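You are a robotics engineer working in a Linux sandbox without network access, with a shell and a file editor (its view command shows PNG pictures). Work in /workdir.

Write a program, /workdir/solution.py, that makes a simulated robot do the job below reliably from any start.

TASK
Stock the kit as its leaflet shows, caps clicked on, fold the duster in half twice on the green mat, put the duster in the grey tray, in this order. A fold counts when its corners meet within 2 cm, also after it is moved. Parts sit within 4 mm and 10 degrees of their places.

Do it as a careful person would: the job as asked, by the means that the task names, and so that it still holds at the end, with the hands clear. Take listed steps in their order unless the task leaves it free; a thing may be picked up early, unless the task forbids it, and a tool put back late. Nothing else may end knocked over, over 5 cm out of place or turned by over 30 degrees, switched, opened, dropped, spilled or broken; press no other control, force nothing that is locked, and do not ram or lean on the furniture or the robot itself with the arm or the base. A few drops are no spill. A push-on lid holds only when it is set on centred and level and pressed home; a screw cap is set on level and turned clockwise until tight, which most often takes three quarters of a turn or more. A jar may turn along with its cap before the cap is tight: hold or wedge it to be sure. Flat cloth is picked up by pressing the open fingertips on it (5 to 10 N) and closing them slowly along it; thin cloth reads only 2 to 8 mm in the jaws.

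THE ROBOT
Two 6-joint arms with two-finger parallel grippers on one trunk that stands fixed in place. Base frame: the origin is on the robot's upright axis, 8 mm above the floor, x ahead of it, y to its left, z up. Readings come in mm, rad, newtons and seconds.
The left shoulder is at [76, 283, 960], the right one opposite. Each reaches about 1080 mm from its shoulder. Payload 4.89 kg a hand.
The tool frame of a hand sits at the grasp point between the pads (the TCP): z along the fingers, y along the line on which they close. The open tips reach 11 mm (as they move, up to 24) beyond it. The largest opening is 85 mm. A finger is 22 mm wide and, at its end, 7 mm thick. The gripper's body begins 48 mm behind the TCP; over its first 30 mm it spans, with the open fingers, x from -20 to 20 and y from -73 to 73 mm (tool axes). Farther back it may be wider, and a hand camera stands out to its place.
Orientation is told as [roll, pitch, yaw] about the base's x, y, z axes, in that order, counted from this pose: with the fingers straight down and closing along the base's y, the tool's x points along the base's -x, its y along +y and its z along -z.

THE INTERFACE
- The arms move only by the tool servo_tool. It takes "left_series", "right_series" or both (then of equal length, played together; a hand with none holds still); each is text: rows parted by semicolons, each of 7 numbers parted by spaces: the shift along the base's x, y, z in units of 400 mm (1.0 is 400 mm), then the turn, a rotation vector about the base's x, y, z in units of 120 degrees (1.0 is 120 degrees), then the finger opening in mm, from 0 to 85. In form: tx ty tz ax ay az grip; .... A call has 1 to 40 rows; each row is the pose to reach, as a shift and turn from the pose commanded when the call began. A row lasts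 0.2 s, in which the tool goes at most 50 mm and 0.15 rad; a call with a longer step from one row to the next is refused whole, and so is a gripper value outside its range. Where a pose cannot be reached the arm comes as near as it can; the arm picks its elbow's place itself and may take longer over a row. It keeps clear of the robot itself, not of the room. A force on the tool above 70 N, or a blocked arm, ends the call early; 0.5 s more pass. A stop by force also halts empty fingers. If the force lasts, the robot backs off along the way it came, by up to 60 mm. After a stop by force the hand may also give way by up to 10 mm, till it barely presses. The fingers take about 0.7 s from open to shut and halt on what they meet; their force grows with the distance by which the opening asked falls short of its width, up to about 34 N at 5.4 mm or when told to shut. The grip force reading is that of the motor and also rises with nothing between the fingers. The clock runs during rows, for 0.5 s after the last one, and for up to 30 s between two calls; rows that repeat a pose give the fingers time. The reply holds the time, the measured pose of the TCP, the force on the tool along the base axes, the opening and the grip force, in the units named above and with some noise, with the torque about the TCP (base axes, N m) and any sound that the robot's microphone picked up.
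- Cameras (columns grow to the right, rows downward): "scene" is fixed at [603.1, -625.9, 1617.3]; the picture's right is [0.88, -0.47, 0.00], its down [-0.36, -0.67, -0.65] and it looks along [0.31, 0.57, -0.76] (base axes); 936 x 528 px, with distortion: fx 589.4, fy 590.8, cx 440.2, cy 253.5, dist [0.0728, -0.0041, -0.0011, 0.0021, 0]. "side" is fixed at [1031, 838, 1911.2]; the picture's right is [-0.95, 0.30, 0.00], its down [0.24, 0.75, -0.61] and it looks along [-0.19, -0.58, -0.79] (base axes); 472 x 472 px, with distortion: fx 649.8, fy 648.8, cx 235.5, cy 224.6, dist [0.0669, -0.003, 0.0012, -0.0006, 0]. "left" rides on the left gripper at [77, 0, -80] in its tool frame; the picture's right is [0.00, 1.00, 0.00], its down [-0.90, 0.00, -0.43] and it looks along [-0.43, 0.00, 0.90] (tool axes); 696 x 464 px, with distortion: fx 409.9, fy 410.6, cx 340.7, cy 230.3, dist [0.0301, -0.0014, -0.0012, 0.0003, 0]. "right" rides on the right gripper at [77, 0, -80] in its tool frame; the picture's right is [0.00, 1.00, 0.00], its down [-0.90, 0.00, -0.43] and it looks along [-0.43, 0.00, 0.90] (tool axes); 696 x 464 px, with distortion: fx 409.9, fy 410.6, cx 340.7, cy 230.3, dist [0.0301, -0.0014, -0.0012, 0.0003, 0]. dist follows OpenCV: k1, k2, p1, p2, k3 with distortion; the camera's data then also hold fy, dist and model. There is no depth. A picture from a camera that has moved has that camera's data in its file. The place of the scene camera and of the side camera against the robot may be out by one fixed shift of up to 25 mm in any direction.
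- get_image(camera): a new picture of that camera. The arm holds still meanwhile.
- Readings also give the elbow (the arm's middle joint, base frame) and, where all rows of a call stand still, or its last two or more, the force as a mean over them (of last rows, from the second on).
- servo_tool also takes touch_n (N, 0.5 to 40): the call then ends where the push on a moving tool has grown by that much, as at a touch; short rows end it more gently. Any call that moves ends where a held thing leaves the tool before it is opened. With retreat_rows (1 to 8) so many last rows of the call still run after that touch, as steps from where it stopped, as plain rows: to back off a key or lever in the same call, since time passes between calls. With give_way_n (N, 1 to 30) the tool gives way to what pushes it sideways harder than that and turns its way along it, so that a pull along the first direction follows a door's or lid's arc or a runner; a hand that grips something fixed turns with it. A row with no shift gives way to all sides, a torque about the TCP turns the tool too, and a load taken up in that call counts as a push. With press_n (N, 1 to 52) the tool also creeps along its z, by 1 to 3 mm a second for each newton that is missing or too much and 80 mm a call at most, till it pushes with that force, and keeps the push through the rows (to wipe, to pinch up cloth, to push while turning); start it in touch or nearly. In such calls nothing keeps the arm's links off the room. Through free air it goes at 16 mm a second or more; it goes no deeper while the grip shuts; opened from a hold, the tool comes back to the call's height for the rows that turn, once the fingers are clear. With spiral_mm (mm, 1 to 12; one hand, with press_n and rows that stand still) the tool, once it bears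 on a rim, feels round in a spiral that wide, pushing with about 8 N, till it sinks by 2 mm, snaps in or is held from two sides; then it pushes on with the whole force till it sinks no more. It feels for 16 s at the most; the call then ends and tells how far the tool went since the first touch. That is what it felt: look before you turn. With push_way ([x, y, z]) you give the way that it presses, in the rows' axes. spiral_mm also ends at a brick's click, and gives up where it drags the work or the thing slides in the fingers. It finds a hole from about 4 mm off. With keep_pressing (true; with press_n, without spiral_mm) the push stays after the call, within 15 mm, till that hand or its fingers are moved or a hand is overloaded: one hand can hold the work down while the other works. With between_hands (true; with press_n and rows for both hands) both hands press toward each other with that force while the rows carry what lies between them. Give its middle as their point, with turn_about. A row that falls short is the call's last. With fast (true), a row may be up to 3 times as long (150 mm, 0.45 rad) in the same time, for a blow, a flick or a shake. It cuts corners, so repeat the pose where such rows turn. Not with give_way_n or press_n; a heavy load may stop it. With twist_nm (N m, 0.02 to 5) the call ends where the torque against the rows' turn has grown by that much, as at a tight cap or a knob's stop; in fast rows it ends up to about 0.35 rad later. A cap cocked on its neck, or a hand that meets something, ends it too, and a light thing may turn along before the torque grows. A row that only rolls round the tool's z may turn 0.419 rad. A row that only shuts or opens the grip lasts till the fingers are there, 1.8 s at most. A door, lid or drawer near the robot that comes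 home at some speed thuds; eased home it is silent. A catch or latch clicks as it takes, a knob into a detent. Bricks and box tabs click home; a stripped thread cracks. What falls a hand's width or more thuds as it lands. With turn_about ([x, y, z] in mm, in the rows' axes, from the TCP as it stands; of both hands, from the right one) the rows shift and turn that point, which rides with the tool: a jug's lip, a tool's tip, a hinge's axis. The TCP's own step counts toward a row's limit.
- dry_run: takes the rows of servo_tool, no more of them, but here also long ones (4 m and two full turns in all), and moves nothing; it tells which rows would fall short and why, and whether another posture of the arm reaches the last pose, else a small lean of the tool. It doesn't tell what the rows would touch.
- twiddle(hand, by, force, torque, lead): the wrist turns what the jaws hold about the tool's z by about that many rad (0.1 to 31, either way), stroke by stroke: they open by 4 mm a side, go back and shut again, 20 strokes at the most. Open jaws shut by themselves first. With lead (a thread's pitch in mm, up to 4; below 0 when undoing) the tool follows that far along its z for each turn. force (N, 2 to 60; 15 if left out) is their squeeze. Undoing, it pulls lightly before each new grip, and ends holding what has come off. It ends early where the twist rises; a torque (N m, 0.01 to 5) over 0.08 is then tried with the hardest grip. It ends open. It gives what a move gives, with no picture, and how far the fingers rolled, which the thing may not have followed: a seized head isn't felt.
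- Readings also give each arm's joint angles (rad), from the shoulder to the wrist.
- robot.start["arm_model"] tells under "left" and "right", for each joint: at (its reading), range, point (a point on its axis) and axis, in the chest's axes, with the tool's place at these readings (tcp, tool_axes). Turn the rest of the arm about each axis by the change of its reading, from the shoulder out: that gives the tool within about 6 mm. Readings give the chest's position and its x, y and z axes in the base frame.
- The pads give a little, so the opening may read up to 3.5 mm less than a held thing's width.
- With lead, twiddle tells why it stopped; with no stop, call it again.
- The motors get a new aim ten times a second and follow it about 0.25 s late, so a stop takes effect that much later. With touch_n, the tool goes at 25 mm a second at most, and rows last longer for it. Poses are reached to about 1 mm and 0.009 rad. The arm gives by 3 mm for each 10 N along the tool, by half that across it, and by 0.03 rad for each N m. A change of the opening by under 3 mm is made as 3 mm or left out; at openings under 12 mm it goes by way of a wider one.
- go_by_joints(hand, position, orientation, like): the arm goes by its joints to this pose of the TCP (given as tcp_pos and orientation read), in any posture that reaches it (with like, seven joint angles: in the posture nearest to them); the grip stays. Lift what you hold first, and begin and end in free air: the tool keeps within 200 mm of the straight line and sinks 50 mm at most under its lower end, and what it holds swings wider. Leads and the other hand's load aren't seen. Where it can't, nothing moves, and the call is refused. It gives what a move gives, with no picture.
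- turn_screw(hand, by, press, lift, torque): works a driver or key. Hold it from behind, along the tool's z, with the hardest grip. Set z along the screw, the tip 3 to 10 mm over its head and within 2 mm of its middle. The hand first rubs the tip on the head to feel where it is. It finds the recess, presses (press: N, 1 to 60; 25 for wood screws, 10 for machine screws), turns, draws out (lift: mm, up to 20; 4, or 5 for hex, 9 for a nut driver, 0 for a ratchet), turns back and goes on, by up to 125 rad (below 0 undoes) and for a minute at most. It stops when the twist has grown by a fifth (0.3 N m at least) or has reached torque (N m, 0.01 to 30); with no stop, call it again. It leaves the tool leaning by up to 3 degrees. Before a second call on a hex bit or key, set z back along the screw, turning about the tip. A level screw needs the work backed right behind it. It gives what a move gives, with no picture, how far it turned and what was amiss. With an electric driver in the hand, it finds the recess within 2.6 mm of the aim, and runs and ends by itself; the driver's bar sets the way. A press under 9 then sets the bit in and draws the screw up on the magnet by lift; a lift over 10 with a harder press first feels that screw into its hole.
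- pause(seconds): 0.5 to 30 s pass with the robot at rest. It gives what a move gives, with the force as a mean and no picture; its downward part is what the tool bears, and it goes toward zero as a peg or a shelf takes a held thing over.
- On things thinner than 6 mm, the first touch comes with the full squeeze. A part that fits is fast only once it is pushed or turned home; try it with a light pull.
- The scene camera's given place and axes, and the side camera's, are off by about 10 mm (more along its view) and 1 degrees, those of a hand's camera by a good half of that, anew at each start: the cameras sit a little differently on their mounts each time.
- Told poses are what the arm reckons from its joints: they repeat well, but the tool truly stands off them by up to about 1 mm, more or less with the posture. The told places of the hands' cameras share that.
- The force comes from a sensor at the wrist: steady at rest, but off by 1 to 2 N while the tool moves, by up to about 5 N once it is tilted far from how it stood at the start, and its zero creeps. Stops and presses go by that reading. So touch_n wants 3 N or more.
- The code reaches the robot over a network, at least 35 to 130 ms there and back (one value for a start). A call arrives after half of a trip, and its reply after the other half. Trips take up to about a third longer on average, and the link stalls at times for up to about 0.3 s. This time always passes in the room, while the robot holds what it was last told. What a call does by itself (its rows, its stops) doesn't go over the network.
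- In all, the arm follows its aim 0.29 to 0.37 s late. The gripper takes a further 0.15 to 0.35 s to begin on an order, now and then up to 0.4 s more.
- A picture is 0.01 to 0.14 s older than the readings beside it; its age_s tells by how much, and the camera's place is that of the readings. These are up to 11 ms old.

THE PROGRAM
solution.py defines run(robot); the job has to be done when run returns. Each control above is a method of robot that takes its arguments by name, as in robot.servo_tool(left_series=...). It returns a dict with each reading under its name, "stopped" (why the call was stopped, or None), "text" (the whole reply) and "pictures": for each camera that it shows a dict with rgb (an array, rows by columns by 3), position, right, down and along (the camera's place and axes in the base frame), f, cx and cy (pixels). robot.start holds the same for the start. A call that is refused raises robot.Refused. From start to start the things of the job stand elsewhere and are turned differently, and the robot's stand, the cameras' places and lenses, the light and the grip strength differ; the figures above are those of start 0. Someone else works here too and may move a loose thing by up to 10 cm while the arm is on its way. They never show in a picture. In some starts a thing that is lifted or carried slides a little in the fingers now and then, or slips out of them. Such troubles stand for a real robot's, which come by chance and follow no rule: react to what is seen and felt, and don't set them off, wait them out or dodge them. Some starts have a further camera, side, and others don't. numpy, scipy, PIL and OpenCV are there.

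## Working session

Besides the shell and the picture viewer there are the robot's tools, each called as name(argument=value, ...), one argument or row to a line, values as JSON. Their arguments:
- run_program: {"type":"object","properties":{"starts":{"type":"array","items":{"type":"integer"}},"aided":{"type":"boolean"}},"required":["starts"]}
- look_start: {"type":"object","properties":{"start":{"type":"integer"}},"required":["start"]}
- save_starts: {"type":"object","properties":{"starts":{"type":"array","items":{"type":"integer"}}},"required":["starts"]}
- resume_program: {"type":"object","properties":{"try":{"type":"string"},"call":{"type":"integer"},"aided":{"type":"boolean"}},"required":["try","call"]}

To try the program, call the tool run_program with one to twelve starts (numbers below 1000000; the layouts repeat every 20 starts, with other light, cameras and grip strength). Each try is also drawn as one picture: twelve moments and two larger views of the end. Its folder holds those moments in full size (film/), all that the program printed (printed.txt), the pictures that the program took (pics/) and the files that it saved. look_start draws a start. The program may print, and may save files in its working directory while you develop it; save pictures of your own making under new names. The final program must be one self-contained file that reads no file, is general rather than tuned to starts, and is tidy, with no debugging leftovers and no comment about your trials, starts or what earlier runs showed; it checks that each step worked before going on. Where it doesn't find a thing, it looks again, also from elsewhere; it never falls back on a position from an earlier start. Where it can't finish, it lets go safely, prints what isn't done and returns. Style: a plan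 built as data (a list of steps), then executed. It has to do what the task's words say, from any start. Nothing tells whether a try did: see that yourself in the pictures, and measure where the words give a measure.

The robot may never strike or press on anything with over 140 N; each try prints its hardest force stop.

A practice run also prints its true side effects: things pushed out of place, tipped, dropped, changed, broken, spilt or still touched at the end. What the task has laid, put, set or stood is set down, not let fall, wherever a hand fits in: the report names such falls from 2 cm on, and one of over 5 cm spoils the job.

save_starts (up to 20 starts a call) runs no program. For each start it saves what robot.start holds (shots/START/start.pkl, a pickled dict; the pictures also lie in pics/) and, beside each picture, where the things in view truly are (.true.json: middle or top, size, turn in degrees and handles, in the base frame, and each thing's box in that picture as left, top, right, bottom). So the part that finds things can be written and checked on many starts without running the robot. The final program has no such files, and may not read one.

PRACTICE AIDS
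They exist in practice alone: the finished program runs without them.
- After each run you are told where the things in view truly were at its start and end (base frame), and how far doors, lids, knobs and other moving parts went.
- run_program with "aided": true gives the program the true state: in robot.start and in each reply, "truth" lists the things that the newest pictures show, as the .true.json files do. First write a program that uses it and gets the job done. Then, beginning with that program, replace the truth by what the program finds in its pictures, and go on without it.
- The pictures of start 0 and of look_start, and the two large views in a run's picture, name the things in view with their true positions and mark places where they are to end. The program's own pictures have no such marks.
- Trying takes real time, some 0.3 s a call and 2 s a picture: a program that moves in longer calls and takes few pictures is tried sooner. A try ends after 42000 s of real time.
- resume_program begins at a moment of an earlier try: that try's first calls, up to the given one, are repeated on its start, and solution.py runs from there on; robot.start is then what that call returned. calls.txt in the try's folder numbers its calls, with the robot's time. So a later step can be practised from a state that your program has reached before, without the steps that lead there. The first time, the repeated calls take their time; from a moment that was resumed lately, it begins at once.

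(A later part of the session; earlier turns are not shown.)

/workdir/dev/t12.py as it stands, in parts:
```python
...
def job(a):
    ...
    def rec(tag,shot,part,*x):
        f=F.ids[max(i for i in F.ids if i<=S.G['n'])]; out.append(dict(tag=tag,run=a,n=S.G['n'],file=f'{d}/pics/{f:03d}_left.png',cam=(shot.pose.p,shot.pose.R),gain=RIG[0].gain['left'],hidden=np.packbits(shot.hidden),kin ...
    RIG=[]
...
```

View /workdir/runs/110_start8008/film.png

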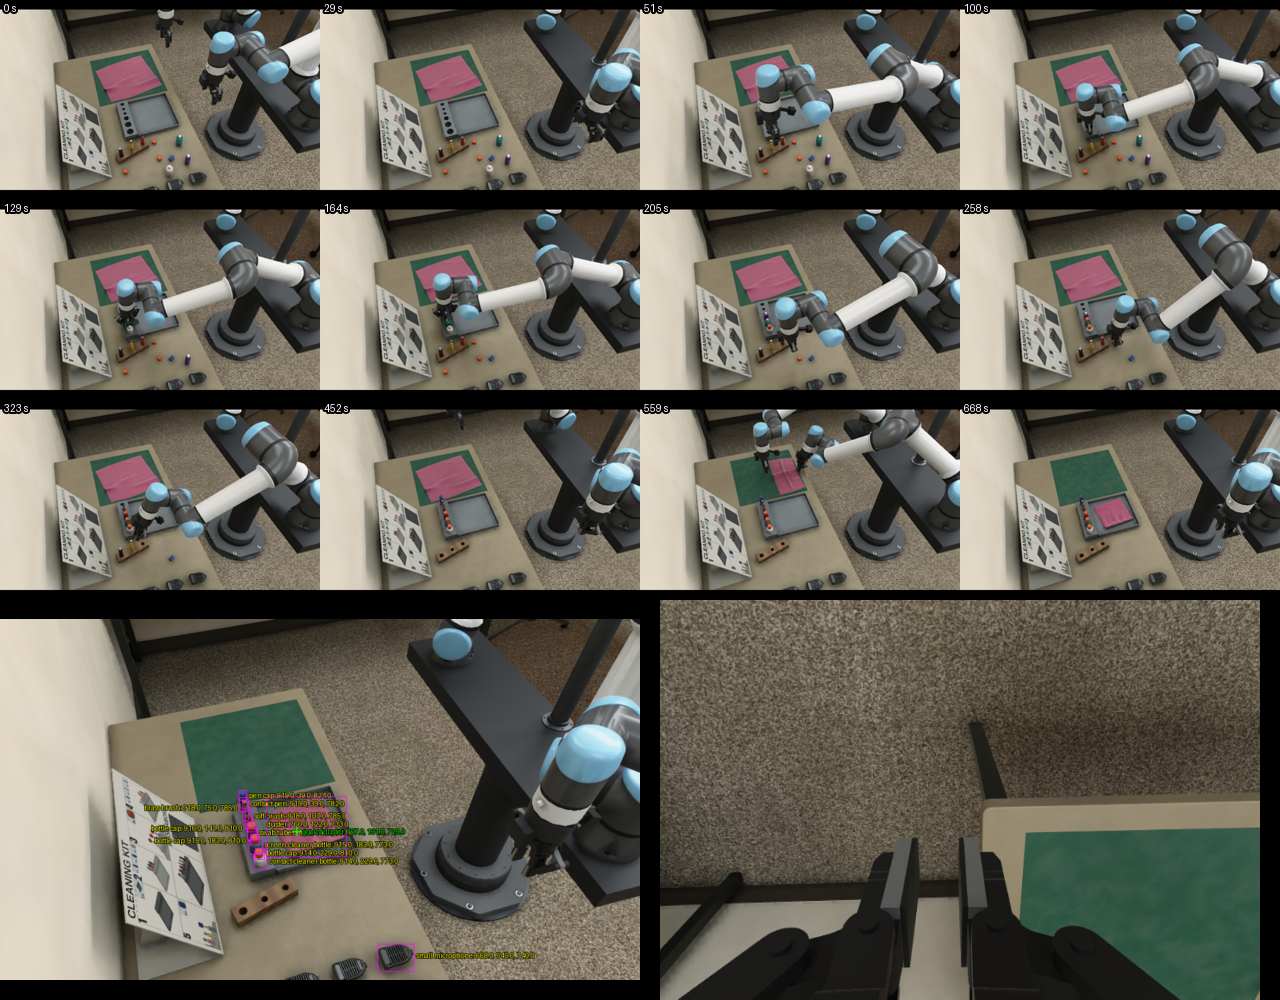

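run_program(
  starts=[8010,8011,8012,8013,8014,8015,8016,8017,8018,8019],
)

```text
start 8010: the program ran to its end; ended at 767 s after 429 calls; force stops 0; side effects: none; picture: runs/111_start8010/film.png
truly, at the start (base frame, mm): contact cleaner bottle middle [713.0, 219.0, 776.0], turned 66.0 degrees; screen cleaner bottle middle [917.0, 216.0, 776.0], turned -80.0 degrees; swab tube middle [872.0, 149.0, 776.0], turned -129.0 degrees; soft brush middle [765.0, 110.0, 794.0], turned -106.0 degrees; brass brush middle [823.0, 93.0, 794.0], turned -106.0 degrees; contact pen middle [880.0, 76.0, 791.0], turned -106.0 degrees; bottle cap middle [650.0, 214.0, 745.0], turned 172.0 degrees; bottle cap middle [638.0, 115.0, 745.0], turned -44.0 degrees; bottle cap middle [586.0, 118.0, 745.0], turned -67.0 degrees; pen cap middle [565.0, -3.0, 745.0], turned 73.0 degrees; duster middle [700.0, -451.0, 738.0], its own corners [[545.0, -277.0, 738.0], [518.0, -603.0, 737.0], [853.0, -618.0, 737.0], [876.0, -317.0, 737.0]], 96% lying open; green mat top [695.0, -442.0, 736.0], turned -102.0 degrees; grey tray top [708.0, -77.0, 740.0], turned -102.0 degrees; cleaning kit middle [739.0, -84.0, 756.0], turned -102.0 degrees
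truly, at the end (base frame, mm): contact cleaner bottle middle [874.0, -16.0, 784.0], turned 50.0 degrees; screen cleaner bottle middle [864.0, -62.0, 784.0], turned -156.0 degrees; swab tube middle [856.0, -102.0, 784.0], turned -142.0 degrees; soft brush middle [849.0, -136.0, 796.0], turned -178.0 degrees; brass brush middle [842.0, -167.0, 796.0], turned -88.0 degrees; contact pen middle [834.0, -203.0, 793.0], turned -85.0 degrees; bottle cap middle [874.0, -16.0, 821.0], turned 149.0 degrees; bottle cap middle [864.0, -62.0, 821.0], turned -98.0 degrees; bottle cap middle [856.0, -102.0, 821.0], turned -135.0 degrees; pen cap middle [834.0, -203.0, 834.0], turned -173.0 degrees; duster middle [699.0, -83.0, 743.0], its own corners [[610.0, -150.0, 741.0], [609.0, -154.0, 745.0], [612.0, -155.0, 744.0], [617.0, -154.0, 742.0]], 26% lying open; green mat top [695.0, -442.0, 736.0], turned -102.0 degrees; grey tray top [708.0, -77.0, 740.0], turned -102.0 degrees; spare battery pack middle [719.0, 468.0, 779.0], turned -102.0 degrees; spare battery pack middle [769.0, 457.0, 779.0], turned -102.0 degrees; small microphone middle [708.0, 348.0, 751.0], turned -105.0 degrees
The job is done.

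start 8011: the program ran to its end; ended at 698 s after 411 calls; force stops 0; side effects: none; picture: runs/111_start8011/film.png
truly, at the start (base frame, mm): contact cleaner bottle middle [669.0, 621.0, 769.0], turned -77.0 degrees; screen cleaner bottle middle [433.0, 568.0, 769.0], turned 1.0 degrees; swab tube middle [505.0, 443.0, 769.0], turned -102.0 degrees; soft brush middle [621.0, 439.0, 787.0], turned -58.0 degrees; brass brush middle [672.0, 471.0, 787.0], turned -58.0 degrees; contact pen middle [723.0, 503.0, 784.0], turned -58.0 degrees; bottle cap middle [434.0, 512.0, 738.0], turned -92.0 degrees; bottle cap middle [534.0, 544.0, 738.0], turned -16.0 degrees; bottle cap middle [609.0, 572.0, 738.0], turned 38.0 degrees; pen cap middle [611.0, 626.0, 738.0], turned 29.0 degrees; duster middle [755.0, -78.0, 732.0], its own corners [[537.0, 3.0, 731.0], [666.0, -298.0, 731.0], [969.0, -154.0, 731.0], [848.0, 122.0, 731.0]], 97% lying open; green mat top [756.0, -78.0, 730.0], turned -77.0 degrees; grey tray top [611.0, 258.0, 733.0], turned -77.0 degrees; small microphone middle [429.0, 642.0, 744.0], turned -80.0 degrees; small microphone middle [538.0, 667.0, 744.0], turned -75.0 degrees; spare battery pack middle [437.0, 767.0, 772.0], turned -77.0 degrees
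truly, at the end (base frame, mm): contact cleaner bottle middle [735.0, 384.0, 777.0], turned -101.0 degrees; screen cleaner bottle middle [746.0, 339.0, 777.0], turned -102.0 degrees; swab tube middle [756.0, 299.0, 777.0], turned 168.0 degrees; soft brush middle [763.0, 264.0, 789.0], turned -130.0 degrees; brass brush middle [770.0, 233.0, 789.0], turned -129.0 degrees; contact pen middle [779.0, 199.0, 786.0], turned -134.0 degrees; bottle cap middle [756.0, 299.0, 814.0], turned -174.0 degrees; bottle cap middle [735.0, 384.0, 814.0], turned -77.0 degrees; bottle cap middle [746.0, 339.0, 814.0], turned -59.0 degrees; pen cap middle [779.0, 199.0, 828.0], turned -124.0 degrees; duster middle [610.0, 248.0, 737.0], its own corners [[568.0, 146.0, 734.0], [563.0, 141.0, 738.0], [567.0, 144.0, 737.0], [574.0, 148.0, 736.0]], 26% lying open; green mat top [756.0, -78.0, 730.0], turned -77.0 degrees; grey tray top [611.0, 258.0, 733.0], turned -77.0 degrees; small microphone middle [429.0, 642.0, 744.0], turned -80.0 degrees; small microphone middle [538.0, 667.0, 744.0], turned -75.0 degrees; spare battery pack middle [386.0, 755.0, 772.0], turned -77.0 degrees
The job is done.

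start 8012: the program ran to its end; ended at 706 s after 410 calls; force stops 0; side effects: none; picture: runs/111_start8012/film.png
truly, at the start (base frame, mm): contact cleaner bottle middle [540.0, 505.0, 769.0], turned -143.0 degrees; screen cleaner bottle middle [668.0, 554.0, 769.0], turned 175.0 degrees; swab tube middle [608.0, 555.0, 769.0], turned 59.0 degrees; soft brush middle [689.0, 410.0, 787.0], turned -78.0 degrees; brass brush middle [748.0, 422.0, 787.0], turned -78.0 degrees; contact pen middle [806.0, 434.0, 784.0], turned -78.0 degrees; bottle cap middle [484.0, 244.0, 738.0], turned -153.0 degrees; bottle cap middle [577.0, 452.0, 738.0], turned 100.0 degrees; bottle cap middle [524.0, 413.0, 738.0], turned 31.0 degrees; pen cap middle [629.0, 452.0, 738.0], turned -89.0 degrees; duster middle [776.0, -107.0, 731.0], its own corners [[565.0, -7.0, 731.0], [668.0, -318.0, 730.0], [982.0, -201.0, 730.0], [886.0, 85.0, 730.0]], 97% lying open; green mat top [779.0, -134.0, 729.0], turned -80.0 degrees; grey tray top [652.0, 209.0, 733.0], turned -80.0 degrees; small microphone middle [601.0, 622.0, 743.0], turned -78.0 degrees; small microphone middle [491.0, 602.0, 743.0], turned -83.0 degrees; brush holder middle [748.0, 422.0, 743.0], turned -78.0 degrees
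truly, at the end (base frame, mm): contact cleaner bottle middle [783.0, 328.0, 777.0], turned -167.0 degrees; screen cleaner bottle middle [792.0, 284.0, 777.0], turned 91.0 degrees; swab tube middle [799.0, 242.0, 777.0], turned -43.0 degrees; soft brush middle [805.0, 207.0, 789.0], turned -157.0 degrees; brass brush middle [811.0, 176.0, 789.0], turned -157.0 degrees; contact pen middle [817.0, 141.0, 786.0], turned -172.0 degrees; bottle cap middle [799.0, 242.0, 814.0], turned 154.0 degrees; bottle cap middle [783.0, 328.0, 814.0], turned 44.0 degrees; bottle cap middle [792.0, 284.0, 814.0], turned -35.0 degrees; pen cap middle [817.0, 141.0, 827.0], turned -103.0 degrees; duster middle [647.0, 198.0, 736.0], its own corners [[593.0, 101.0, 733.0], [594.0, 97.0, 738.0], [599.0, 97.0, 737.0], [601.0, 100.0, 735.0]], 26% lying open; green mat top [779.0, -134.0, 729.0], turned -80.0 degrees; grey tray top [652.0, 209.0, 733.0], turned -80.0 degrees; small microphone middle [491.0, 602.0, 743.0], turned -83.0 degrees; small microphone middle [601.0, 622.0, 743.0], turned -78.0 degrees; tall battery pack middle [608.0, 745.0, 791.0], turned -80.0 degrees
The job is done.

start 8013: the program ran to its end; ended at 690 s after 421 calls; force stops 0; side effects: none; picture: runs/111_start8013/film.png
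truly, at the start (base frame, mm): contact cleaner bottle middle [743.0, 351.0, 776.0], turned 115.0 degrees; screen cleaner bottle middle [592.0, 304.0, 776.0], turned -23.0 degrees; swab tube middle [883.0, 256.0, 776.0], turned -154.0 degrees; soft brush middle [730.0, 189.0, 794.0], turned -97.0 degrees; brass brush middle [790.0, 182.0, 794.0], turned -97.0 degrees; contact pen middle [849.0, 174.0, 791.0], turned -97.0 degrees; bottle cap middle [699.0, 265.0, 745.0], turned 20.0 degrees; bottle cap middle [566.0, 374.0, 745.0], turned 105.0 degrees; bottle cap middle [575.0, 222.0, 745.0], turned -23.0 degrees; pen cap middle [801.0, 246.0, 745.0], turned -173.0 degrees; duster middle [630.0, -329.0, 738.0], its own corners [[462.0, -168.0, 738.0], [461.0, -495.0, 737.0], [796.0, -483.0, 737.0], [795.0, -182.0, 737.0]], 97% lying open; green mat top [631.0, -329.0, 736.0], turned -100.0 degrees; grey tray top [631.0, 37.0, 740.0], turned -100.0 degrees; small microphone middle [617.0, 462.0, 750.0], turned -103.0 degrees; brush holder middle [790.0, 182.0, 750.0], turned -97.0 degrees; cleaning kit middle [663.0, 31.0, 756.0], turned -100.0 degrees
truly, at the end (base frame, mm): contact cleaner bottle middle [795.0, 103.0, 784.0], turned 79.0 degrees; screen cleaner bottle middle [787.0, 58.0, 784.0], turned -107.0 degrees; swab tube middle [780.0, 16.0, 784.0], turned 110.0 degrees; soft brush middle [773.0, -18.0, 796.0], turned -175.0 degrees; brass brush middle [768.0, -49.0, 796.0], turned -163.0 degrees; contact pen middle [761.0, -84.0, 793.0], turned 162.0 degrees; bottle cap middle [795.0, 103.0, 821.0], turned -31.0 degrees; bottle cap middle [787.0, 58.0, 821.0], turned 27.0 degrees; bottle cap middle [780.0, 16.0, 821.0], turned -95.0 degrees;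 pen cap middle [761.0, -84.0, 834.0], turned -112.0 degrees; duster middle [619.0, 31.0, 744.0], its own corners [[536.0, -35.0, 740.0], [531.0, -36.0, 746.0], [526.0, -36.0, 743.0], [527.0, -35.0, 742.0]], 26% lying open; green mat top [631.0, -329.0, 736.0], turned -100.0 degrees; grey tray top [631.0, 37.0, 740.0], turned -100.0 degrees; spare battery pack middle [623.0, 582.0, 779.0], turned -100.0 degrees; spare battery pack middle [674.0, 573.0, 779.0], turned -100.0 degrees; small microphone middle [617.0, 462.0, 750.0], turned -103.0 degrees
The job is done.

start 8014: the program ran to its end; ended at 759 s after 465 calls; force stops 0; side effects: none; picture: runs/111_start8014/film.png
truly, at the start (base frame, mm): contact cleaner bottle middle [538.0, 260.0, 770.0], turned 92.0 degrees; screen cleaner bottle middle [616.0, 291.0, 770.0], turned -157.0 degrees; swab tube middle [932.0, 198.0, 770.0], turned -75.0 degrees; soft brush middle [700.0, 261.0, 788.0], turned -134.0 degrees; brass brush middle [744.0, 220.0, 788.0], turned -134.0 degrees; contact pen middle [787.0, 178.0, 785.0], turned -134.0 degrees; bottle cap middle [859.0, 192.0, 739.0], turned -73.0 degrees; bottle cap middle [627.0, 355.0, 739.0], turned -21.0 degrees; bottle cap middle [497.0, 128.0, 739.0], turned 77.0 degrees; pen cap middle [739.0, 336.0, 739.0], turned -98.0 degrees; duster middle [607.0, -305.0, 733.0], its own corners [[459.0, -125.0, 732.0], [419.0, -450.0, 732.0], [753.0, -479.0, 732.0], [788.0, -179.0, 732.0]], 96% lying open; green mat top [599.0, -330.0, 731.0], turned -105.0 degrees; grey tray top [628.0, 35.0, 734.0], turned -105.0 degrees; small microphone middle [646.0, 459.0, 745.0], turned -108.0 degrees; brush holder middle [744.0, 220.0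, 744.0], turned -134.0 degrees; small microphone middle [755.0, 431.0, 745.0], turned -103.0 degrees
truly, at the end (base frame, mm): contact cleaner bottle middle [796.0, 87.0, 778.0], turned 81.0 degrees; screen cleaner bottle middle [785.0, 42.0, 778.0], turned 117.0 degrees; swab tube middle [774.0, 3.0, 778.0], turned -175.0 degrees; soft brush middle [765.0, -31.0, 790.0], turned 136.0 degrees; brass brush middle [757.0, -62.0, 790.0], turned 154.0 degrees; contact pen middle [748.0, -97.0, 787.0], turned 135.0 degrees; bottle cap middle [796.0, 87.0, 815.0], turned -127.0 degrees; bottle cap middle [785.0, 42.0, 815.0], turned -98.0 degrees; bottle cap middle [774.0, 3.0, 815.0], turned 11.0 degrees; pen cap middle [748.0, -97.0, 829.0], turned 106.0 degrees; duster middle [616.0, 27.0, 738.0], its own corners [[527.0, -37.0, 735.0], [524.0, -41.0, 740.0], [528.0, -42.0, 738.0], [533.0, -42.0, 736.0]], 26% lying open; green mat top [599.0, -330.0, 731.0], turned -105.0 degrees; grey tray top [628.0, 35.0, 734.0], turned -105.0 degrees; spare battery pack middle [662.0, 579.0, 773.0], turned -105.0 degrees; small microphone middle [646.0, 459.0, 745.0], turned -108.0 degrees; spare battery pack middle [712.0, 566.0, 773.0], turned -105.0 degrees
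Setback in the step 'fit the pen cap at socket 6': the pen cap is not in the jaws
The job is done.

start 8015: the program ran to its end; ended at 709 s after 435 calls; force stops 0; side effects: none; picture: runs/111_start8015/film.png
truly, at the start (base frame, mm): contact cleaner bottle middle [490.0, 381.0, 781.0], turned -4.0 degrees; screen cleaner bottle middle [425.0, 295.0, 781.0], turned -52.0 degrees; swab tube middle [569.0, 342.0, 781.0], turned 67.0 degrees; soft brush middle [637.0, 391.0, 799.0], turned -89.0 degrees; brass brush middle [697.0, 393.0, 799.0], turned -89.0 degrees; contact pen middle [757.0, 394.0, 796.0], turned -89.0 degrees; bottle cap middle [474.0, 474.0, 750.0], turned 113.0 degrees; bottle cap middle [541.0, 520.0, 750.0], turned 151.0 degrees; bottle cap middle [615.0, 524.0, 750.0], turned -122.0 degrees; pen cap middle [829.0, 468.0, 750.0], turned -83.0 degrees; duster middle [737.0, -159.0, 744.0], its own corners [[529.0, -56.0, 743.0], [625.0, -369.0, 743.0], [942.0, -257.0, 743.0], [850.0, 30.0, 743.0]], 96% lying open; green mat top [726.0, -176.0, 742.0], turned -82.0 degrees; grey tray top [610.0, 171.0, 745.0], turned -82.0 degrees; brush holder middle [697.0, 393.0, 755.0], turned -89.0 degrees; small microphone middle [573.0, 585.0, 756.0], turned -80.0 degrees; small microphone middle [462.0, 569.0, 756.0], turned -85.0 degrees
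truly, at the end (base frame, mm): contact cleaner bottle middle [745.0, 286.0, 789.0], turned -16.0 degrees; screen cleaner bottle middle [752.0, 240.0, 789.0], turned -111.0 degrees; swab tube middle [758.0, 198.0, 789.0], turned -17.0 degrees; soft brush middle [763.0, 164.0, 801.0], turned -167.0 degrees; brass brush middle [767.0, 133.0, 801.0], turned -149.0 degrees; contact pen middle [772.0, 97.0, 798.0], turned -163.0 degrees; bottle cap middle [758.0, 198.0, 826.0], turned 29.0 degrees; bottle cap middle [752.0, 240.0, 826.0], turned 78.0 degrees; bottle cap middle [745.0, 286.0, 826.0], turned 179.0 degrees; pen cap middle [772.0, 97.0, 840.0], turned -78.0 degrees; duster middle [603.0, 161.0, 749.0], its own corners [[546.0, 68.0, 746.0], [544.0, 62.0, 751.0], [548.0, 64.0, 749.0], [551.0, 65.0, 748.0]], 26% lying open; green mat top [726.0, -176.0, 742.0], turned -82.0 degrees; grey tray top [610.0, 171.0, 745.0], turned -82.0 degrees; small microphone middle [462.0, 569.0, 756.0], turned -85.0 degrees; spare battery pack middle [430.0, 686.0, 784.0], turned -82.0 degrees; spare battery pack middle [481.0, 693.0, 784.0], turned -82.0 degrees
The job is done.

start 8016: the program ran to its end; ended at 713 s after 393 calls; force stops 0; side effects: none; picture: runs/111_start8016/film.png
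truly, at the start (base frame, mm): contact cleaner bottle middle [683.0, 311.0, 770.0], turned -150.0 degrees; screen cleaner bottle middle [835.0, 400.0, 770.0], turned 3.0 degrees; swab tube middle [979.0, 285.0, 770.0], turned 10.0 degrees; soft brush middle [781.0, 259.0, 788.0], turned -94.0 degrees; brass brush middle [840.0, 255.0, 788.0], turned -94.0 degrees; contact pen middle [900.0, 251.0, 785.0], turned -94.0 degrees; bottle cap middle [718.0, 427.0, 739.0], turned -1.0 degrees; bottle cap middle [713.0, 383.0, 739.0], turned 153.0 degrees; bottle cap middle [619.0, 307.0, 739.0], turned -80.0 degrees; pen cap middle [809.0, 332.0, 739.0], turned -10.0 degrees; duster middle [706.0, -277.0, 732.0], its own corners [[535.0, -119.0, 732.0], [540.0, -446.0, 731.0], [875.0, -428.0, 731.0], [868.0, -127.0, 731.0]], 97% lying open; green mat top [707.0, -277.0, 730.0], turned -99.0 degrees; grey tray top [700.0, 89.0, 734.0], turned -99.0 degrees; small microphone middle [677.0, 513.0, 744.0], turned -102.0 degrees; brush holder middle [840.0, 255.0, 744.0], turned -94.0 degrees; cleaning kit middle [732.0, 84.0, 750.0], turned -99.0 degrees
truly, at the end (base frame, mm): contact cleaner bottle middle [864.0, 159.0, 778.0], turned -161.0 degrees; screen cleaner bottle middle [856.0, 113.0, 778.0], turned -83.0 degrees; swab tube middle [849.0, 72.0, 778.0], turned -92.0 degrees; soft brush middle [843.0, 37.0, 790.0], turned -178.0 degrees; brass brush middle [838.0, 6.0, 790.0], turned 176.0 degrees; contact pen middle [833.0, -30.0, 787.0], turned -23.0 degrees; bottle cap middle [856.0, 113.0, 815.0], turned -81.0 degrees; bottle cap middle [864.0, 159.0, 815.0], turned 49.0 degrees; bottle cap middle [849.0, 72.0, 815.0], turned -157.0 degrees; pen cap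 middle [833.0, -30.0, 828.0], turned -156.0 degrees; duster middle [690.0, 85.0, 737.0], its own corners [[607.0, 17.0, 735.0], [602.0, 12.0, 739.0], [607.0, 10.0, 737.0], [611.0, 11.0, 736.0]], 26% lying open; green mat top [707.0, -277.0, 730.0], turned -99.0 degrees; grey tray top [700.0, 89.0, 734.0], turned -99.0 degrees; spare battery pack middle [681.0, 634.0, 773.0], turned -99.0 degrees; small microphone middle [677.0, 513.0, 744.0], turned -102.0 degrees; spare battery pack middle [733.0, 626.0, 773.0], turned -99.0 degrees
The job is done.

start 8017: the program ran to its end; ended at 696 s after 428 calls; force stops 0; side effects: none; picture: runs/111_start8017/film.png
truly, at the start (base frame, mm): contact cleaner bottle middle [670.0, 396.0, 777.0], turned 18.0 degrees; screen cleaner bottle middle [806.0, 422.0, 777.0], turned 2.0 degrees; swab tube middle [723.0, 390.0, 777.0], turned 104.0 degrees; soft brush middle [641.0, 298.0, 795.0], turned -88.0 degrees; brass brush middle [701.0, 300.0, 795.0], turned -88.0 degrees; contact pen middle [761.0, 302.0, 792.0], turned -88.0 degrees; bottle cap middle [777.0, 364.0, 746.0], turned 106.0 degrees; bottle cap middle [469.0, 274.0, 746.0], turned -22.0 degrees; bottle cap middle [618.0, 386.0, 746.0], turned 22.0 degrees; pen cap middle [566.0, 302.0, 746.0], turned -30.0 degrees; duster middle [671.0, -243.0, 739.0], its own corners [[475.0, -118.0, 739.0], [537.0, -439.0, 738.0], [864.0, -363.0, 738.0], [805.0, -68.0, 738.0]], 97% lying open; green mat top [672.0, -243.0, 737.0], turned -89.0 degrees; grey tray top [601.0, 116.0, 741.0], turned -89.0 degrees; brush holder middle [701.0, 300.0, 751.0], turned -88.0 degrees; small microphone middle [505.0, 530.0, 751.0], turned -92.0 degrees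; small microphone middle [617.0, 531.0, 751.0], turned -87.0 degrees
truly, at the end (base frame, mm): contact cleaner bottle middle [750.0, 212.0, 785.0], turned 0.0 degrees; screen cleaner bottle middle [751.0, 166.0, 785.0], turned -82.0 degrees; swab tube middle [751.0, 124.0, 785.0], turned 8.0 degrees; soft brush middle [752.0, 90.0, 797.0], turned -159.0 degrees; brass brush middle [752.0, 58.0, 797.0], turned -154.0 degrees; contact pen middle [753.0, 22.0, 794.0], turned -161.0 degrees; bottle cap middle [750.0, 212.0, 822.0], turned -8.0 degrees; bottle cap middle [751.0, 124.0, 822.0], turned -64.0 degrees; bottle cap middle [751.0, 166.0, 822.0], turned -20.0 degrees; pen cap middle [753.0, 22.0, 835.0], turned -154.0 degrees; duster middle [592.0, 109.0, 744.0], its own corners [[526.0, 22.0, 741.0], [520.0, 20.0, 746.0], [525.0, 20.0, 744.0], [528.0, 22.0, 743.0]], 26% lying open; green mat top [672.0, -243.0, 737.0], turned -89.0 degrees; grey tray top [602.0, 116.0, 741.0], turned -89.0 degrees; spare battery pack middle [488.0, 649.0, 780.0], turned -89.0 degrees; spare battery pack middle [540.0, 650.0, 780.0], turned -89.0 degrees; small microphone middle [505.0, 530.0, 751.0], turned -92.0 degrees
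The job is done.

start 8018: the program ran to its end; ended at 722 s after 428 calls; force stops 0; side effects: none; picture: runs/111_start8018/film.png
truly, at the start (base frame, mm): contact cleaner bottle middle [480.0, 579.0, 777.0], turned 156.0 degrees; screen cleaner bottle middle [450.0, 515.0, 777.0], turned 2.0 degrees; swab tube middle [609.0, 620.0, 777.0], turned -115.0 degrees; soft brush middle [535.0, 520.0, 795.0], turned -93.0 degrees; brass brush middle [595.0, 517.0, 795.0], turned -93.0 degrees; contact pen middle [655.0, 514.0, 792.0], turned -93.0 degrees; bottle cap middle [356.0, 443.0, 746.0], turned 29.0 degrees; bottle cap middle [484.0, 642.0, 746.0], turned -59.0 degrees; bottle cap middle [719.0, 585.0, 746.0], turned 129.0 degrees; pen cap middle [746.0, 482.0, 746.0], turned 56.0 degrees; duster middle [649.0, -12.0, 739.0], its own corners [[436.0, 83.0, 739.0], [546.0, -226.0, 738.0], [858.0, -101.0, 739.0], [755.0, 182.0, 738.0]], 96% lying open; green mat top [645.0, -25.0, 738.0], turned -81.0 degrees; grey tray top [522.0, 319.0, 741.0], turned -81.0 degrees; brush holder middle [595.0, 517.0, 751.0], turned -93.0 degrees; cleaning kit middle [554.0, 324.0, 757.0], turned -81.0 degrees; small microphone middle [365.0, 714.0, 752.0], turned -84.0 degrees
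truly, at the end (base frame, mm): contact cleaner bottle middle [654.0, 436.0, 785.0], turned 174.0 degrees; screen cleaner bottle middle [661.0, 390.0, 785.0], turned 50.0 degrees; swab tube middle [669.0, 349.0, 785.0], turned 137.0 degrees; soft brush middle [674.0, 315.0, 797.0], turned 171.0 degrees; brass brush middle [680.0, 284.0, 797.0], turned -171.0 degrees; contact pen middle [686.0, 248.0, 794.0], turned 175.0 degrees; bottle cap middle [669.0, 349.0, 822.0], turned -36.0 degrees; bottle cap middle [654.0, 436.0, 822.0], turned -49.0 degrees; bottle cap middle [661.0, 390.0, 822.0], turned 172.0 degrees; pen cap middle [686.0, 248.0, 836.0], turned -48.0 degrees; duster middle [515.0, 307.0, 744.0], its own corners [[459.0, 210.0, 742.0], [459.0, 207.0, 747.0], [463.0, 209.0, 745.0], [465.0, 211.0, 744.0]], 26% lying open; green mat top [645.0, -25.0, 738.0], turned -81.0 degrees; grey tray top [522.0, 319.0, 741.0], turned -81.0 degrees; brush holder middle [595.0, 517.0, 751.0], turned -93.0 degrees; small microphone middle [476.0, 732.0, 752.0], turned -79.0 degrees; small microphone middle [365.0, 714.0, 752.0], turned -84.0 degrees
The job is done.

start 8019: the program ran to its end; ended at 687 s after 410 calls; force stops 0; side effects: none; picture: runs/111_start8019/film.png
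truly, at the start (base frame, mm): contact cleaner bottle middle [438.0, 512.0, 773.0], turned 43.0 degrees; screen cleaner bottle middle [536.0, 595.0, 773.0], turned -32.0 degrees; swab tube middle [542.0, 537.0, 773.0], turned 141.0 degrees; soft brush middle [614.0, 462.0, 791.0], turned -91.0 degrees; brass brush middle [674.0, 461.0, 791.0], turned -91.0 degrees; contact pen middle [734.0, 460.0, 788.0], turned -91.0 degrees; bottle cap middle [779.0, 569.0, 742.0], turned -127.0 degrees; bottle cap middle [710.0, 597.0, 742.0], turned -176.0 degrees; bottle cap middle [461.0, 447.0, 742.0], turned 112.0 degrees; pen cap middle [446.0, 622.0, 742.0], turned 98.0 degrees; duster middle [670.0, -63.0, 735.0], its own corners [[466.0, 49.0, 735.0], [550.0, -268.0, 734.0], [871.0, -169.0, 734.0], [791.0, 122.0, 734.0]], 97% lying open; green mat top [670.0, -72.0, 733.0], turned -84.0 degrees; grey tray top [569.0, 279.0, 737.0], turned -84.0 degrees; small microphone middle [437.0, 683.0, 747.0], turned -87.0 degrees; small microphone middle [549.0, 695.0, 747.0], turned -82.0 degrees; brush holder middle [674.0, 461.0, 747.0], turned -91.0 degrees
truly, at the end (base frame, mm): contact cleaner bottle middle [708.0, 388.0, 781.0], turned 73.0 degrees; screen cleaner bottle middle [713.0, 343.0, 781.0], turned -146.0 degrees; swab tube middle [717.0, 301.0, 781.0], turned 32.0 degrees; soft brush middle [721.0, 266.0, 793.0], turned -174.0 degrees; brass brush middle [724.0, 234.0, 793.0], turned -169.0 degrees; contact pen middle [727.0, 198.0, 790.0], turned -174.0 degrees; bottle cap middle [713.0, 343.0, 818.0], turned 154.0 degrees; bottle cap middle [717.0, 301.0, 818.0], turned 27.0 degrees; duster middle [560.0, 269.0, 740.0], its own corners [[497.0, 180.0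, 738.0], [494.0, 178.0, 742.0], [498.0, 177.0, 740.0], [501.0, 178.0, 739.0]], 26% lying open; green mat top [670.0, -72.0, 733.0], turned -84.0 degrees; grey tray top [569.0, 279.0, 737.0], turned -84.0 degrees; small microphone middle [437.0, 683.0, 747.0], turned -87.0 degrees; small microphone middle [549.0, 695.0, 747.0], turned -82.0 degrees; spare battery pack middle [410.0, 801.0, 776.0], turned -84.0 degrees; spare battery pack middle [462.0, 806.0, 776.0], turned -84.0 degrees; brush holder middle [674.0, 461.0, 747.0], turned -91.0 degrees
The job is done.
```

```bash
cd /workdir/dev; rm -f /tmp/m.png /tmp/m2.png; python3 - <<'EOF'
import glob,cv2,numpy as np,os
ims=[]
for d in sorted(glob.glob('../runs/11[01]_*')):
    f=sorted(glob.glob(d+'/pics/*_right.png'),key=lambda f:int(os.path.basename(f).split('_')[0]))
    best=max(f[-6:],key=lambda f:cv2.inRange(cv2.cvtColor(cv2.imread(f),cv2.COLOR_BGR2HSV),(5,150,120),(12,255,255)).sum())
    im=cv2.imread(best)[40:440,130:570].copy(); im=cv2.resize(im,(374,340)); cv2.putText(im,d[-4:],(4,20),0,.7,(0,255,255),2); ims.append(im)
cv2.imwrite('/tmp/m.png',np.vstack([np.hstack(ims[i:i+5]) for i in range(0,20,5)]))
EOF
ls ../runs/111_start8014/pics/*left.png | wc -l; ls ../runs/111_start8014/pics/ | grep left.png | tr '\n' ' ' | sed 's/_left.png//g'; echo; ls ../runs/110_start8002/pics/ | grep left.png | tr '\n' ' ' | sed 's/_left.png//g'; cat ../runs/111_start8019/printed.txt; ls ../runs/111_start8019/film
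```

```text
73
000 005 022 027 030 034 037 041 044 048 051 055 065 078 082 090 102 106 113 124 127 131 134 144 156 163 167 170 173 183 192 202 205 208 211 218 227 234 237 247 258 262 268 278 281 288 300 304 307 310 319 322 325 328 331 334 337 341 344 347 362 365 368 378 392 399 410 413 442 449 456 483 488 
000 005 022 026 029 033 036 040 043 047 050 054 062 075 078 086 099 102 113 125 129 132 135 145 155 162 165 169 172 180 193 202 205 208 211 219 222 225 229 232 235 238 242 245 248 258 269 279 282 292 303 307 315 325 328 334 343 346 349 353 365 368 371 379 393 402 413 416 445 452 458 486 490 The job is done.
00_0s.png
01_28s.png
02_56s.png
03_105s.png
04_133s.png
05_166s.png
06_206s.png
07_261s.png
08_325s.png
09_466s.png
10_580s.png
11_687s.png
```

View /tmp/m.png

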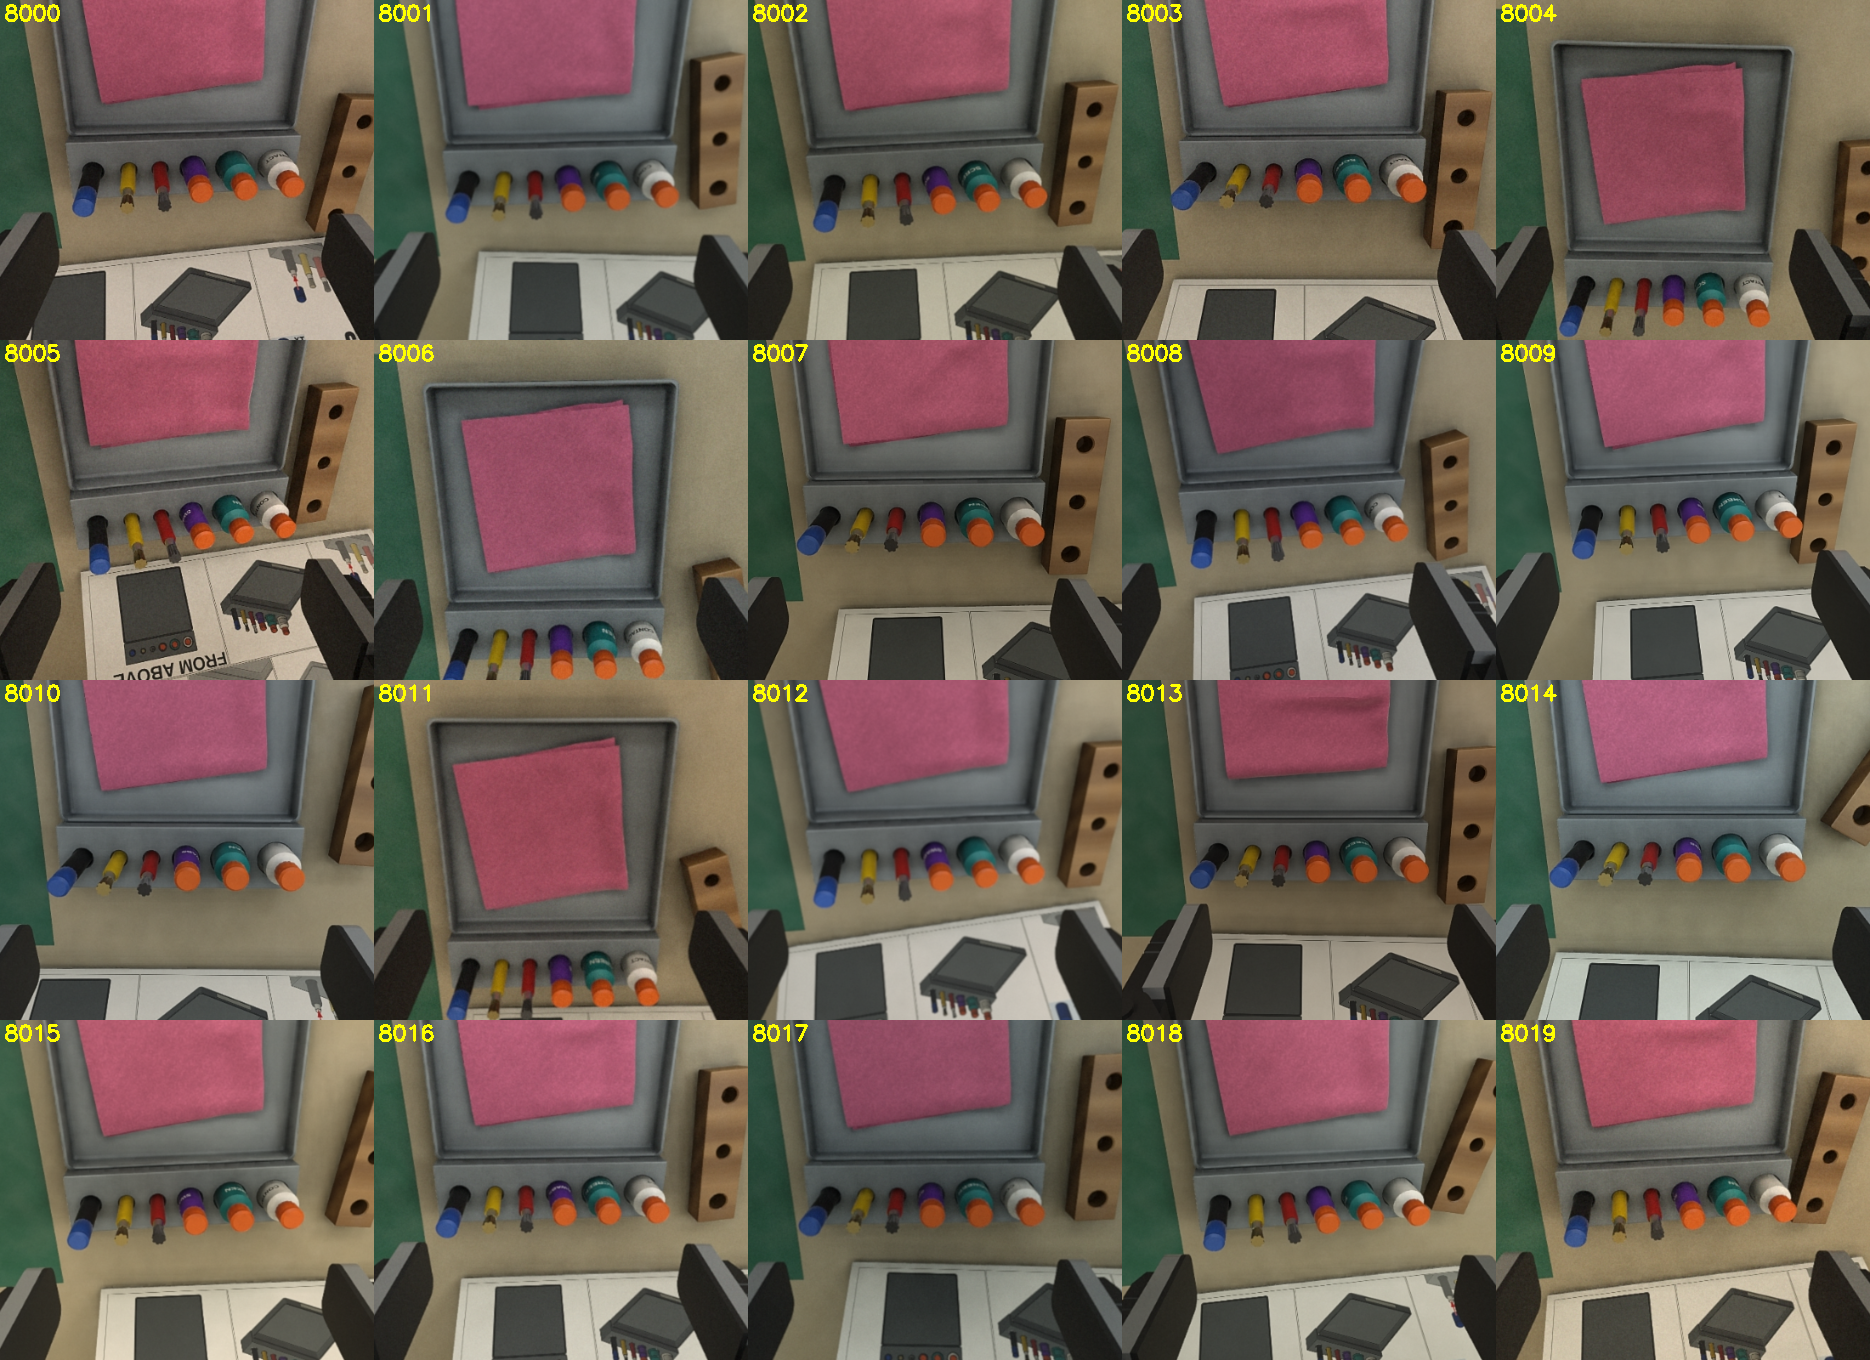

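```bash
cd /workdir; cmp solution.py dev/clean_v4.py && echo same; wc -l solution.py; python3 -m py_compile solution.py && echo compiles; grep -nE "open\(|np\.load|pickle|imread|imwrite|truth|\.save\(" solution.py; echo ---; cat runs/110_start8002/printed.txt | head -40; echo ---; cat runs/111_start8014/printed.txt | head -40; echo; ls dev/mm.py mm.py 2>/dev/null; cat dev/mm.py 2>/dev/null | head -40
```

```text
same
1790 solution.py
compiles
---
Setback in the step 'fit the bottle cap at socket 3': the bottle cap is not in the jaws
The job is done.
---
Setback in the step 'fit the pen cap at socket 6': the pen cap is not in the jaws
The job is done.

dev/mm.py
"""mm.py COLS WIDTH dir:name,name ... -> /tmp/m.png"""
import sys, cv2, numpy as np
cols,w=int(sys.argv[1]),int(sys.argv[2]); ims=[]
for job in sys.argv[3:]:
    d,names=job.split(':')
    for n in names.split(','):
        im=cv2.imread(f'/workdir/runs/{d}/pics/{n}.png')
        h=int(w*2/3); s=min(w/im.shape[1],h/im.shape[0]); im=cv2.resize(im,None,fx=s,fy=s,interpolation=cv2.INTER_AREA)
        c=np.zeros((h,w,3),np.uint8); c[:im.shape[0],:im.shape[1]]=im[:h,:w]
        cv2.putText(c,f'{d[-4:]} {n}',(4,16),0,0.55,(0,255,255),2); ims.append(c)
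while len(ims)%cols: ims.append(ims[0]*0)
cv2.imwrite('/tmp/m.png',np.vstack([np.hstack(ims[i:i+cols]) for i in range(0,len(ims),cols)]))
```

```bash
cd /workdir; ls runs/110_start8002/pics | grep png | tr '\n' ' '; echo; echo; ls runs/111_start8014/pics | grep png | tr '\n' ' '; echo; sed -n 205,250p runs/110_start8002/calls.txt | cut -c1-160; echo ----; sed -n 305,345p runs/111_start8014/calls.txt | cut -c1-160
```

```text
000_left.png 000_right.png 000_scene.png 000_side.png 005_left.png 010_right.png 014_right.png 017_right.png 022_left.png 026_left.png 029_left.png 033_left.png 036_left.png 040_left.png 043_left.png 047_left.png 050_left.png 054_left.png 062_left.png 075_left.png 078_left.png 086_left.png 099_left.png 102_left.png 113_left.png 125_left.png 129_left.png 132_left.png 135_left.png 145_left.png 155_left.png 162_left.png 165_left.png 169_left.png 172_left.png 180_left.png 193_left.png 202_left.png 205_left.png 208_left.png 211_left.png 219_left.png 222_left.png 225_left.png 229_left.png 232_left.png 235_left.png 238_left.png 242_left.png 245_left.png 248_left.png 258_left.png 269_left.png 279_left.png 282_left.png 292_left.png 303_left.png 307_left.png 315_left.png 325_left.png 328_left.png 334_left.png 343_left.png 346_left.png 349_left.png 353_left.png 365_left.png 368_left.png 371_left.png 379_left.png 393_left.png 402_left.png 406_right.png 410_right.png 413_left.png 416_left.png 422_right.png 425_right.png 437_right.png 440_right.png 445_left.png 452_left.png 458_left.png 463_right.png 475_right.png 479_right.png 482_right.png 486_left.png 490_left.png 497_right.png 508_right.png 511_right.png 514_right.png 

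000_left.png 000_right.png 000_scene.png 000_side.png 005_left.png 010_right.png 014_right.png 017_right.png 022_left.png 027_left.png 030_left.png 034_left.png 037_left.png 041_left.png 044_left.png 048_left.png 051_left.png 055_left.png 065_left.png 078_left.png 082_left.png 090_left.png 102_left.png 106_left.png 113_left.png 124_left.png 127_left.png 131_left.png 134_left.png 144_left.png 156_left.png 163_left.png 167_left.png 170_left.png 173_left.png 183_left.png 192_left.png 202_left.png 205_left.png 208_left.png 211_left.png 218_left.png 227_left.png 234_left.png 237_left.png 247_left.png 258_left.png 262_left.png 268_left.png 278_left.png 281_left.png 288_left.png 300_left.png 304_left.png 307_left.png 310_left.png 319_left.png 322_left.png 325_left.png 328_left.png 331_left.png 334_left.png 337_left.png 341_left.png 344_left.png 347_left.png 362_left.png 365_left.png 368_left.png 378_left.png 392_left.png 399_left.png 403_right.png 407_right.png 410_left.png 413_left.png 419_right.png 423_right.png 435_right.png 438_right.png 442_left.png 449_left.png 456_left.png 460_right.png 473_right.png 476_right.png 479_right.png 483_left.png 488_left.png 495_right.png 505_right.png 509_right.png 512_right.png 
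205 305.8 s get_image
206 307.8 s servo_tool
207 308.8 s pause
208 308.8 s get_image
209 314.2 s servo_tool
210 315.3 s pause
211 315.3 s get_image
212 316.4 s servo_tool
213 317.5 s pause
214 317.5 s get_image
215 319.5 s servo_tool
216 320.6 s pause
217 320.6 s get_image
218 324.3 s servo_tool
219 325.2 s servo_tool
220 326.1 s servo_tool
221 326.9 s servo_tool
222 329.2 s servo_tool
223 330.4 s servo_tool
224 335.6 s servo_tool
225 336.7 s pause
226 336.7 s get_image
227 338.9 s servo_tool
228 340.3 s servo_tool
229 341.1 s servo_tool
230 342.0 s servo_tool
231 342.9 s servo_tool
232 344.5 s servo_tool
233 345.8 s servo_tool
234 347.0 s servo_tool
235 348.1 s servo_tool
236 349.2 s pause
237 349.2 s get_image
238 351.6 s servo_tool
239 352.4 s servo_tool
240 353.3 s servo_tool
241 354.1 s servo_tool
242 357.0 s servo_tool
243 358.5 s servo_tool
244 359.7 s servo_tool
245 360.8 s pause
246 360.8 s get_image
247 363.2 s servo_tool
248 364.3 s pause
249 364.4 s get_image
250 368.0 s servo_tool
----
305 446.2 s servo_tool
306 447.2 s pause
307 447.3 s get_image
308 451.1 s servo_tool
309 453.1 s servo_tool
310 454.5 s servo_tool
311 457.7 s servo_tool
312 459.2 s servo_tool
313 460.2 s servo_tool
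314 461.1 s servo_tool
315 462.1 s servo_tool
316 463.5 s servo_tool
317 465.3 s servo_tool
318 466.6 s servo_tool
319 468.1 s servo_tool
320 469.2 s pause
321 469.2 s get_image
322 471.1 s servo_tool
323 472.2 s pause
324 472.3 s get_image
325 475.6 s servo_tool
326 476.7 s pause
327 476.8 s get_image
328 480.6 s servo_tool
329 481.6 s servo_tool
330 482.5 s servo_tool
331 483.5 s servo_tool
332 485.1 s servo_tool
333 486.4 s servo_tool
334 490.6 s servo_tool
335 491.7 s pause
336 491.8 s get_image
337 493.5 s servo_tool
338 495.0 s servo_tool
339 495.9 s servo_tool
340 496.9 s servo_tool
341 497.9 s servo_tool
342 499.5 s servo_tool
343 500.8 s servo_tool
344 514.2 s servo_tool
345 515.6 s servo_tool
```

```bash
cd /workdir/dev; python3 mm.py 4 460 110_start8002:205_left,208_left,211_left,219_left,222_left,225_left,229_left,232_left,235_left,238_left,242_left,245_left; cp /tmp/m.png /tmp/m8002.png; python3 mm.py 4 460 111_start8014:304_left,307_left,310_left,319_left,322_left,325_left,328_left,331_left,334_left,337_left,341_left,344_left; cp /tmp/m.png /tmp/m8014.png
```

```text
(no output)
```

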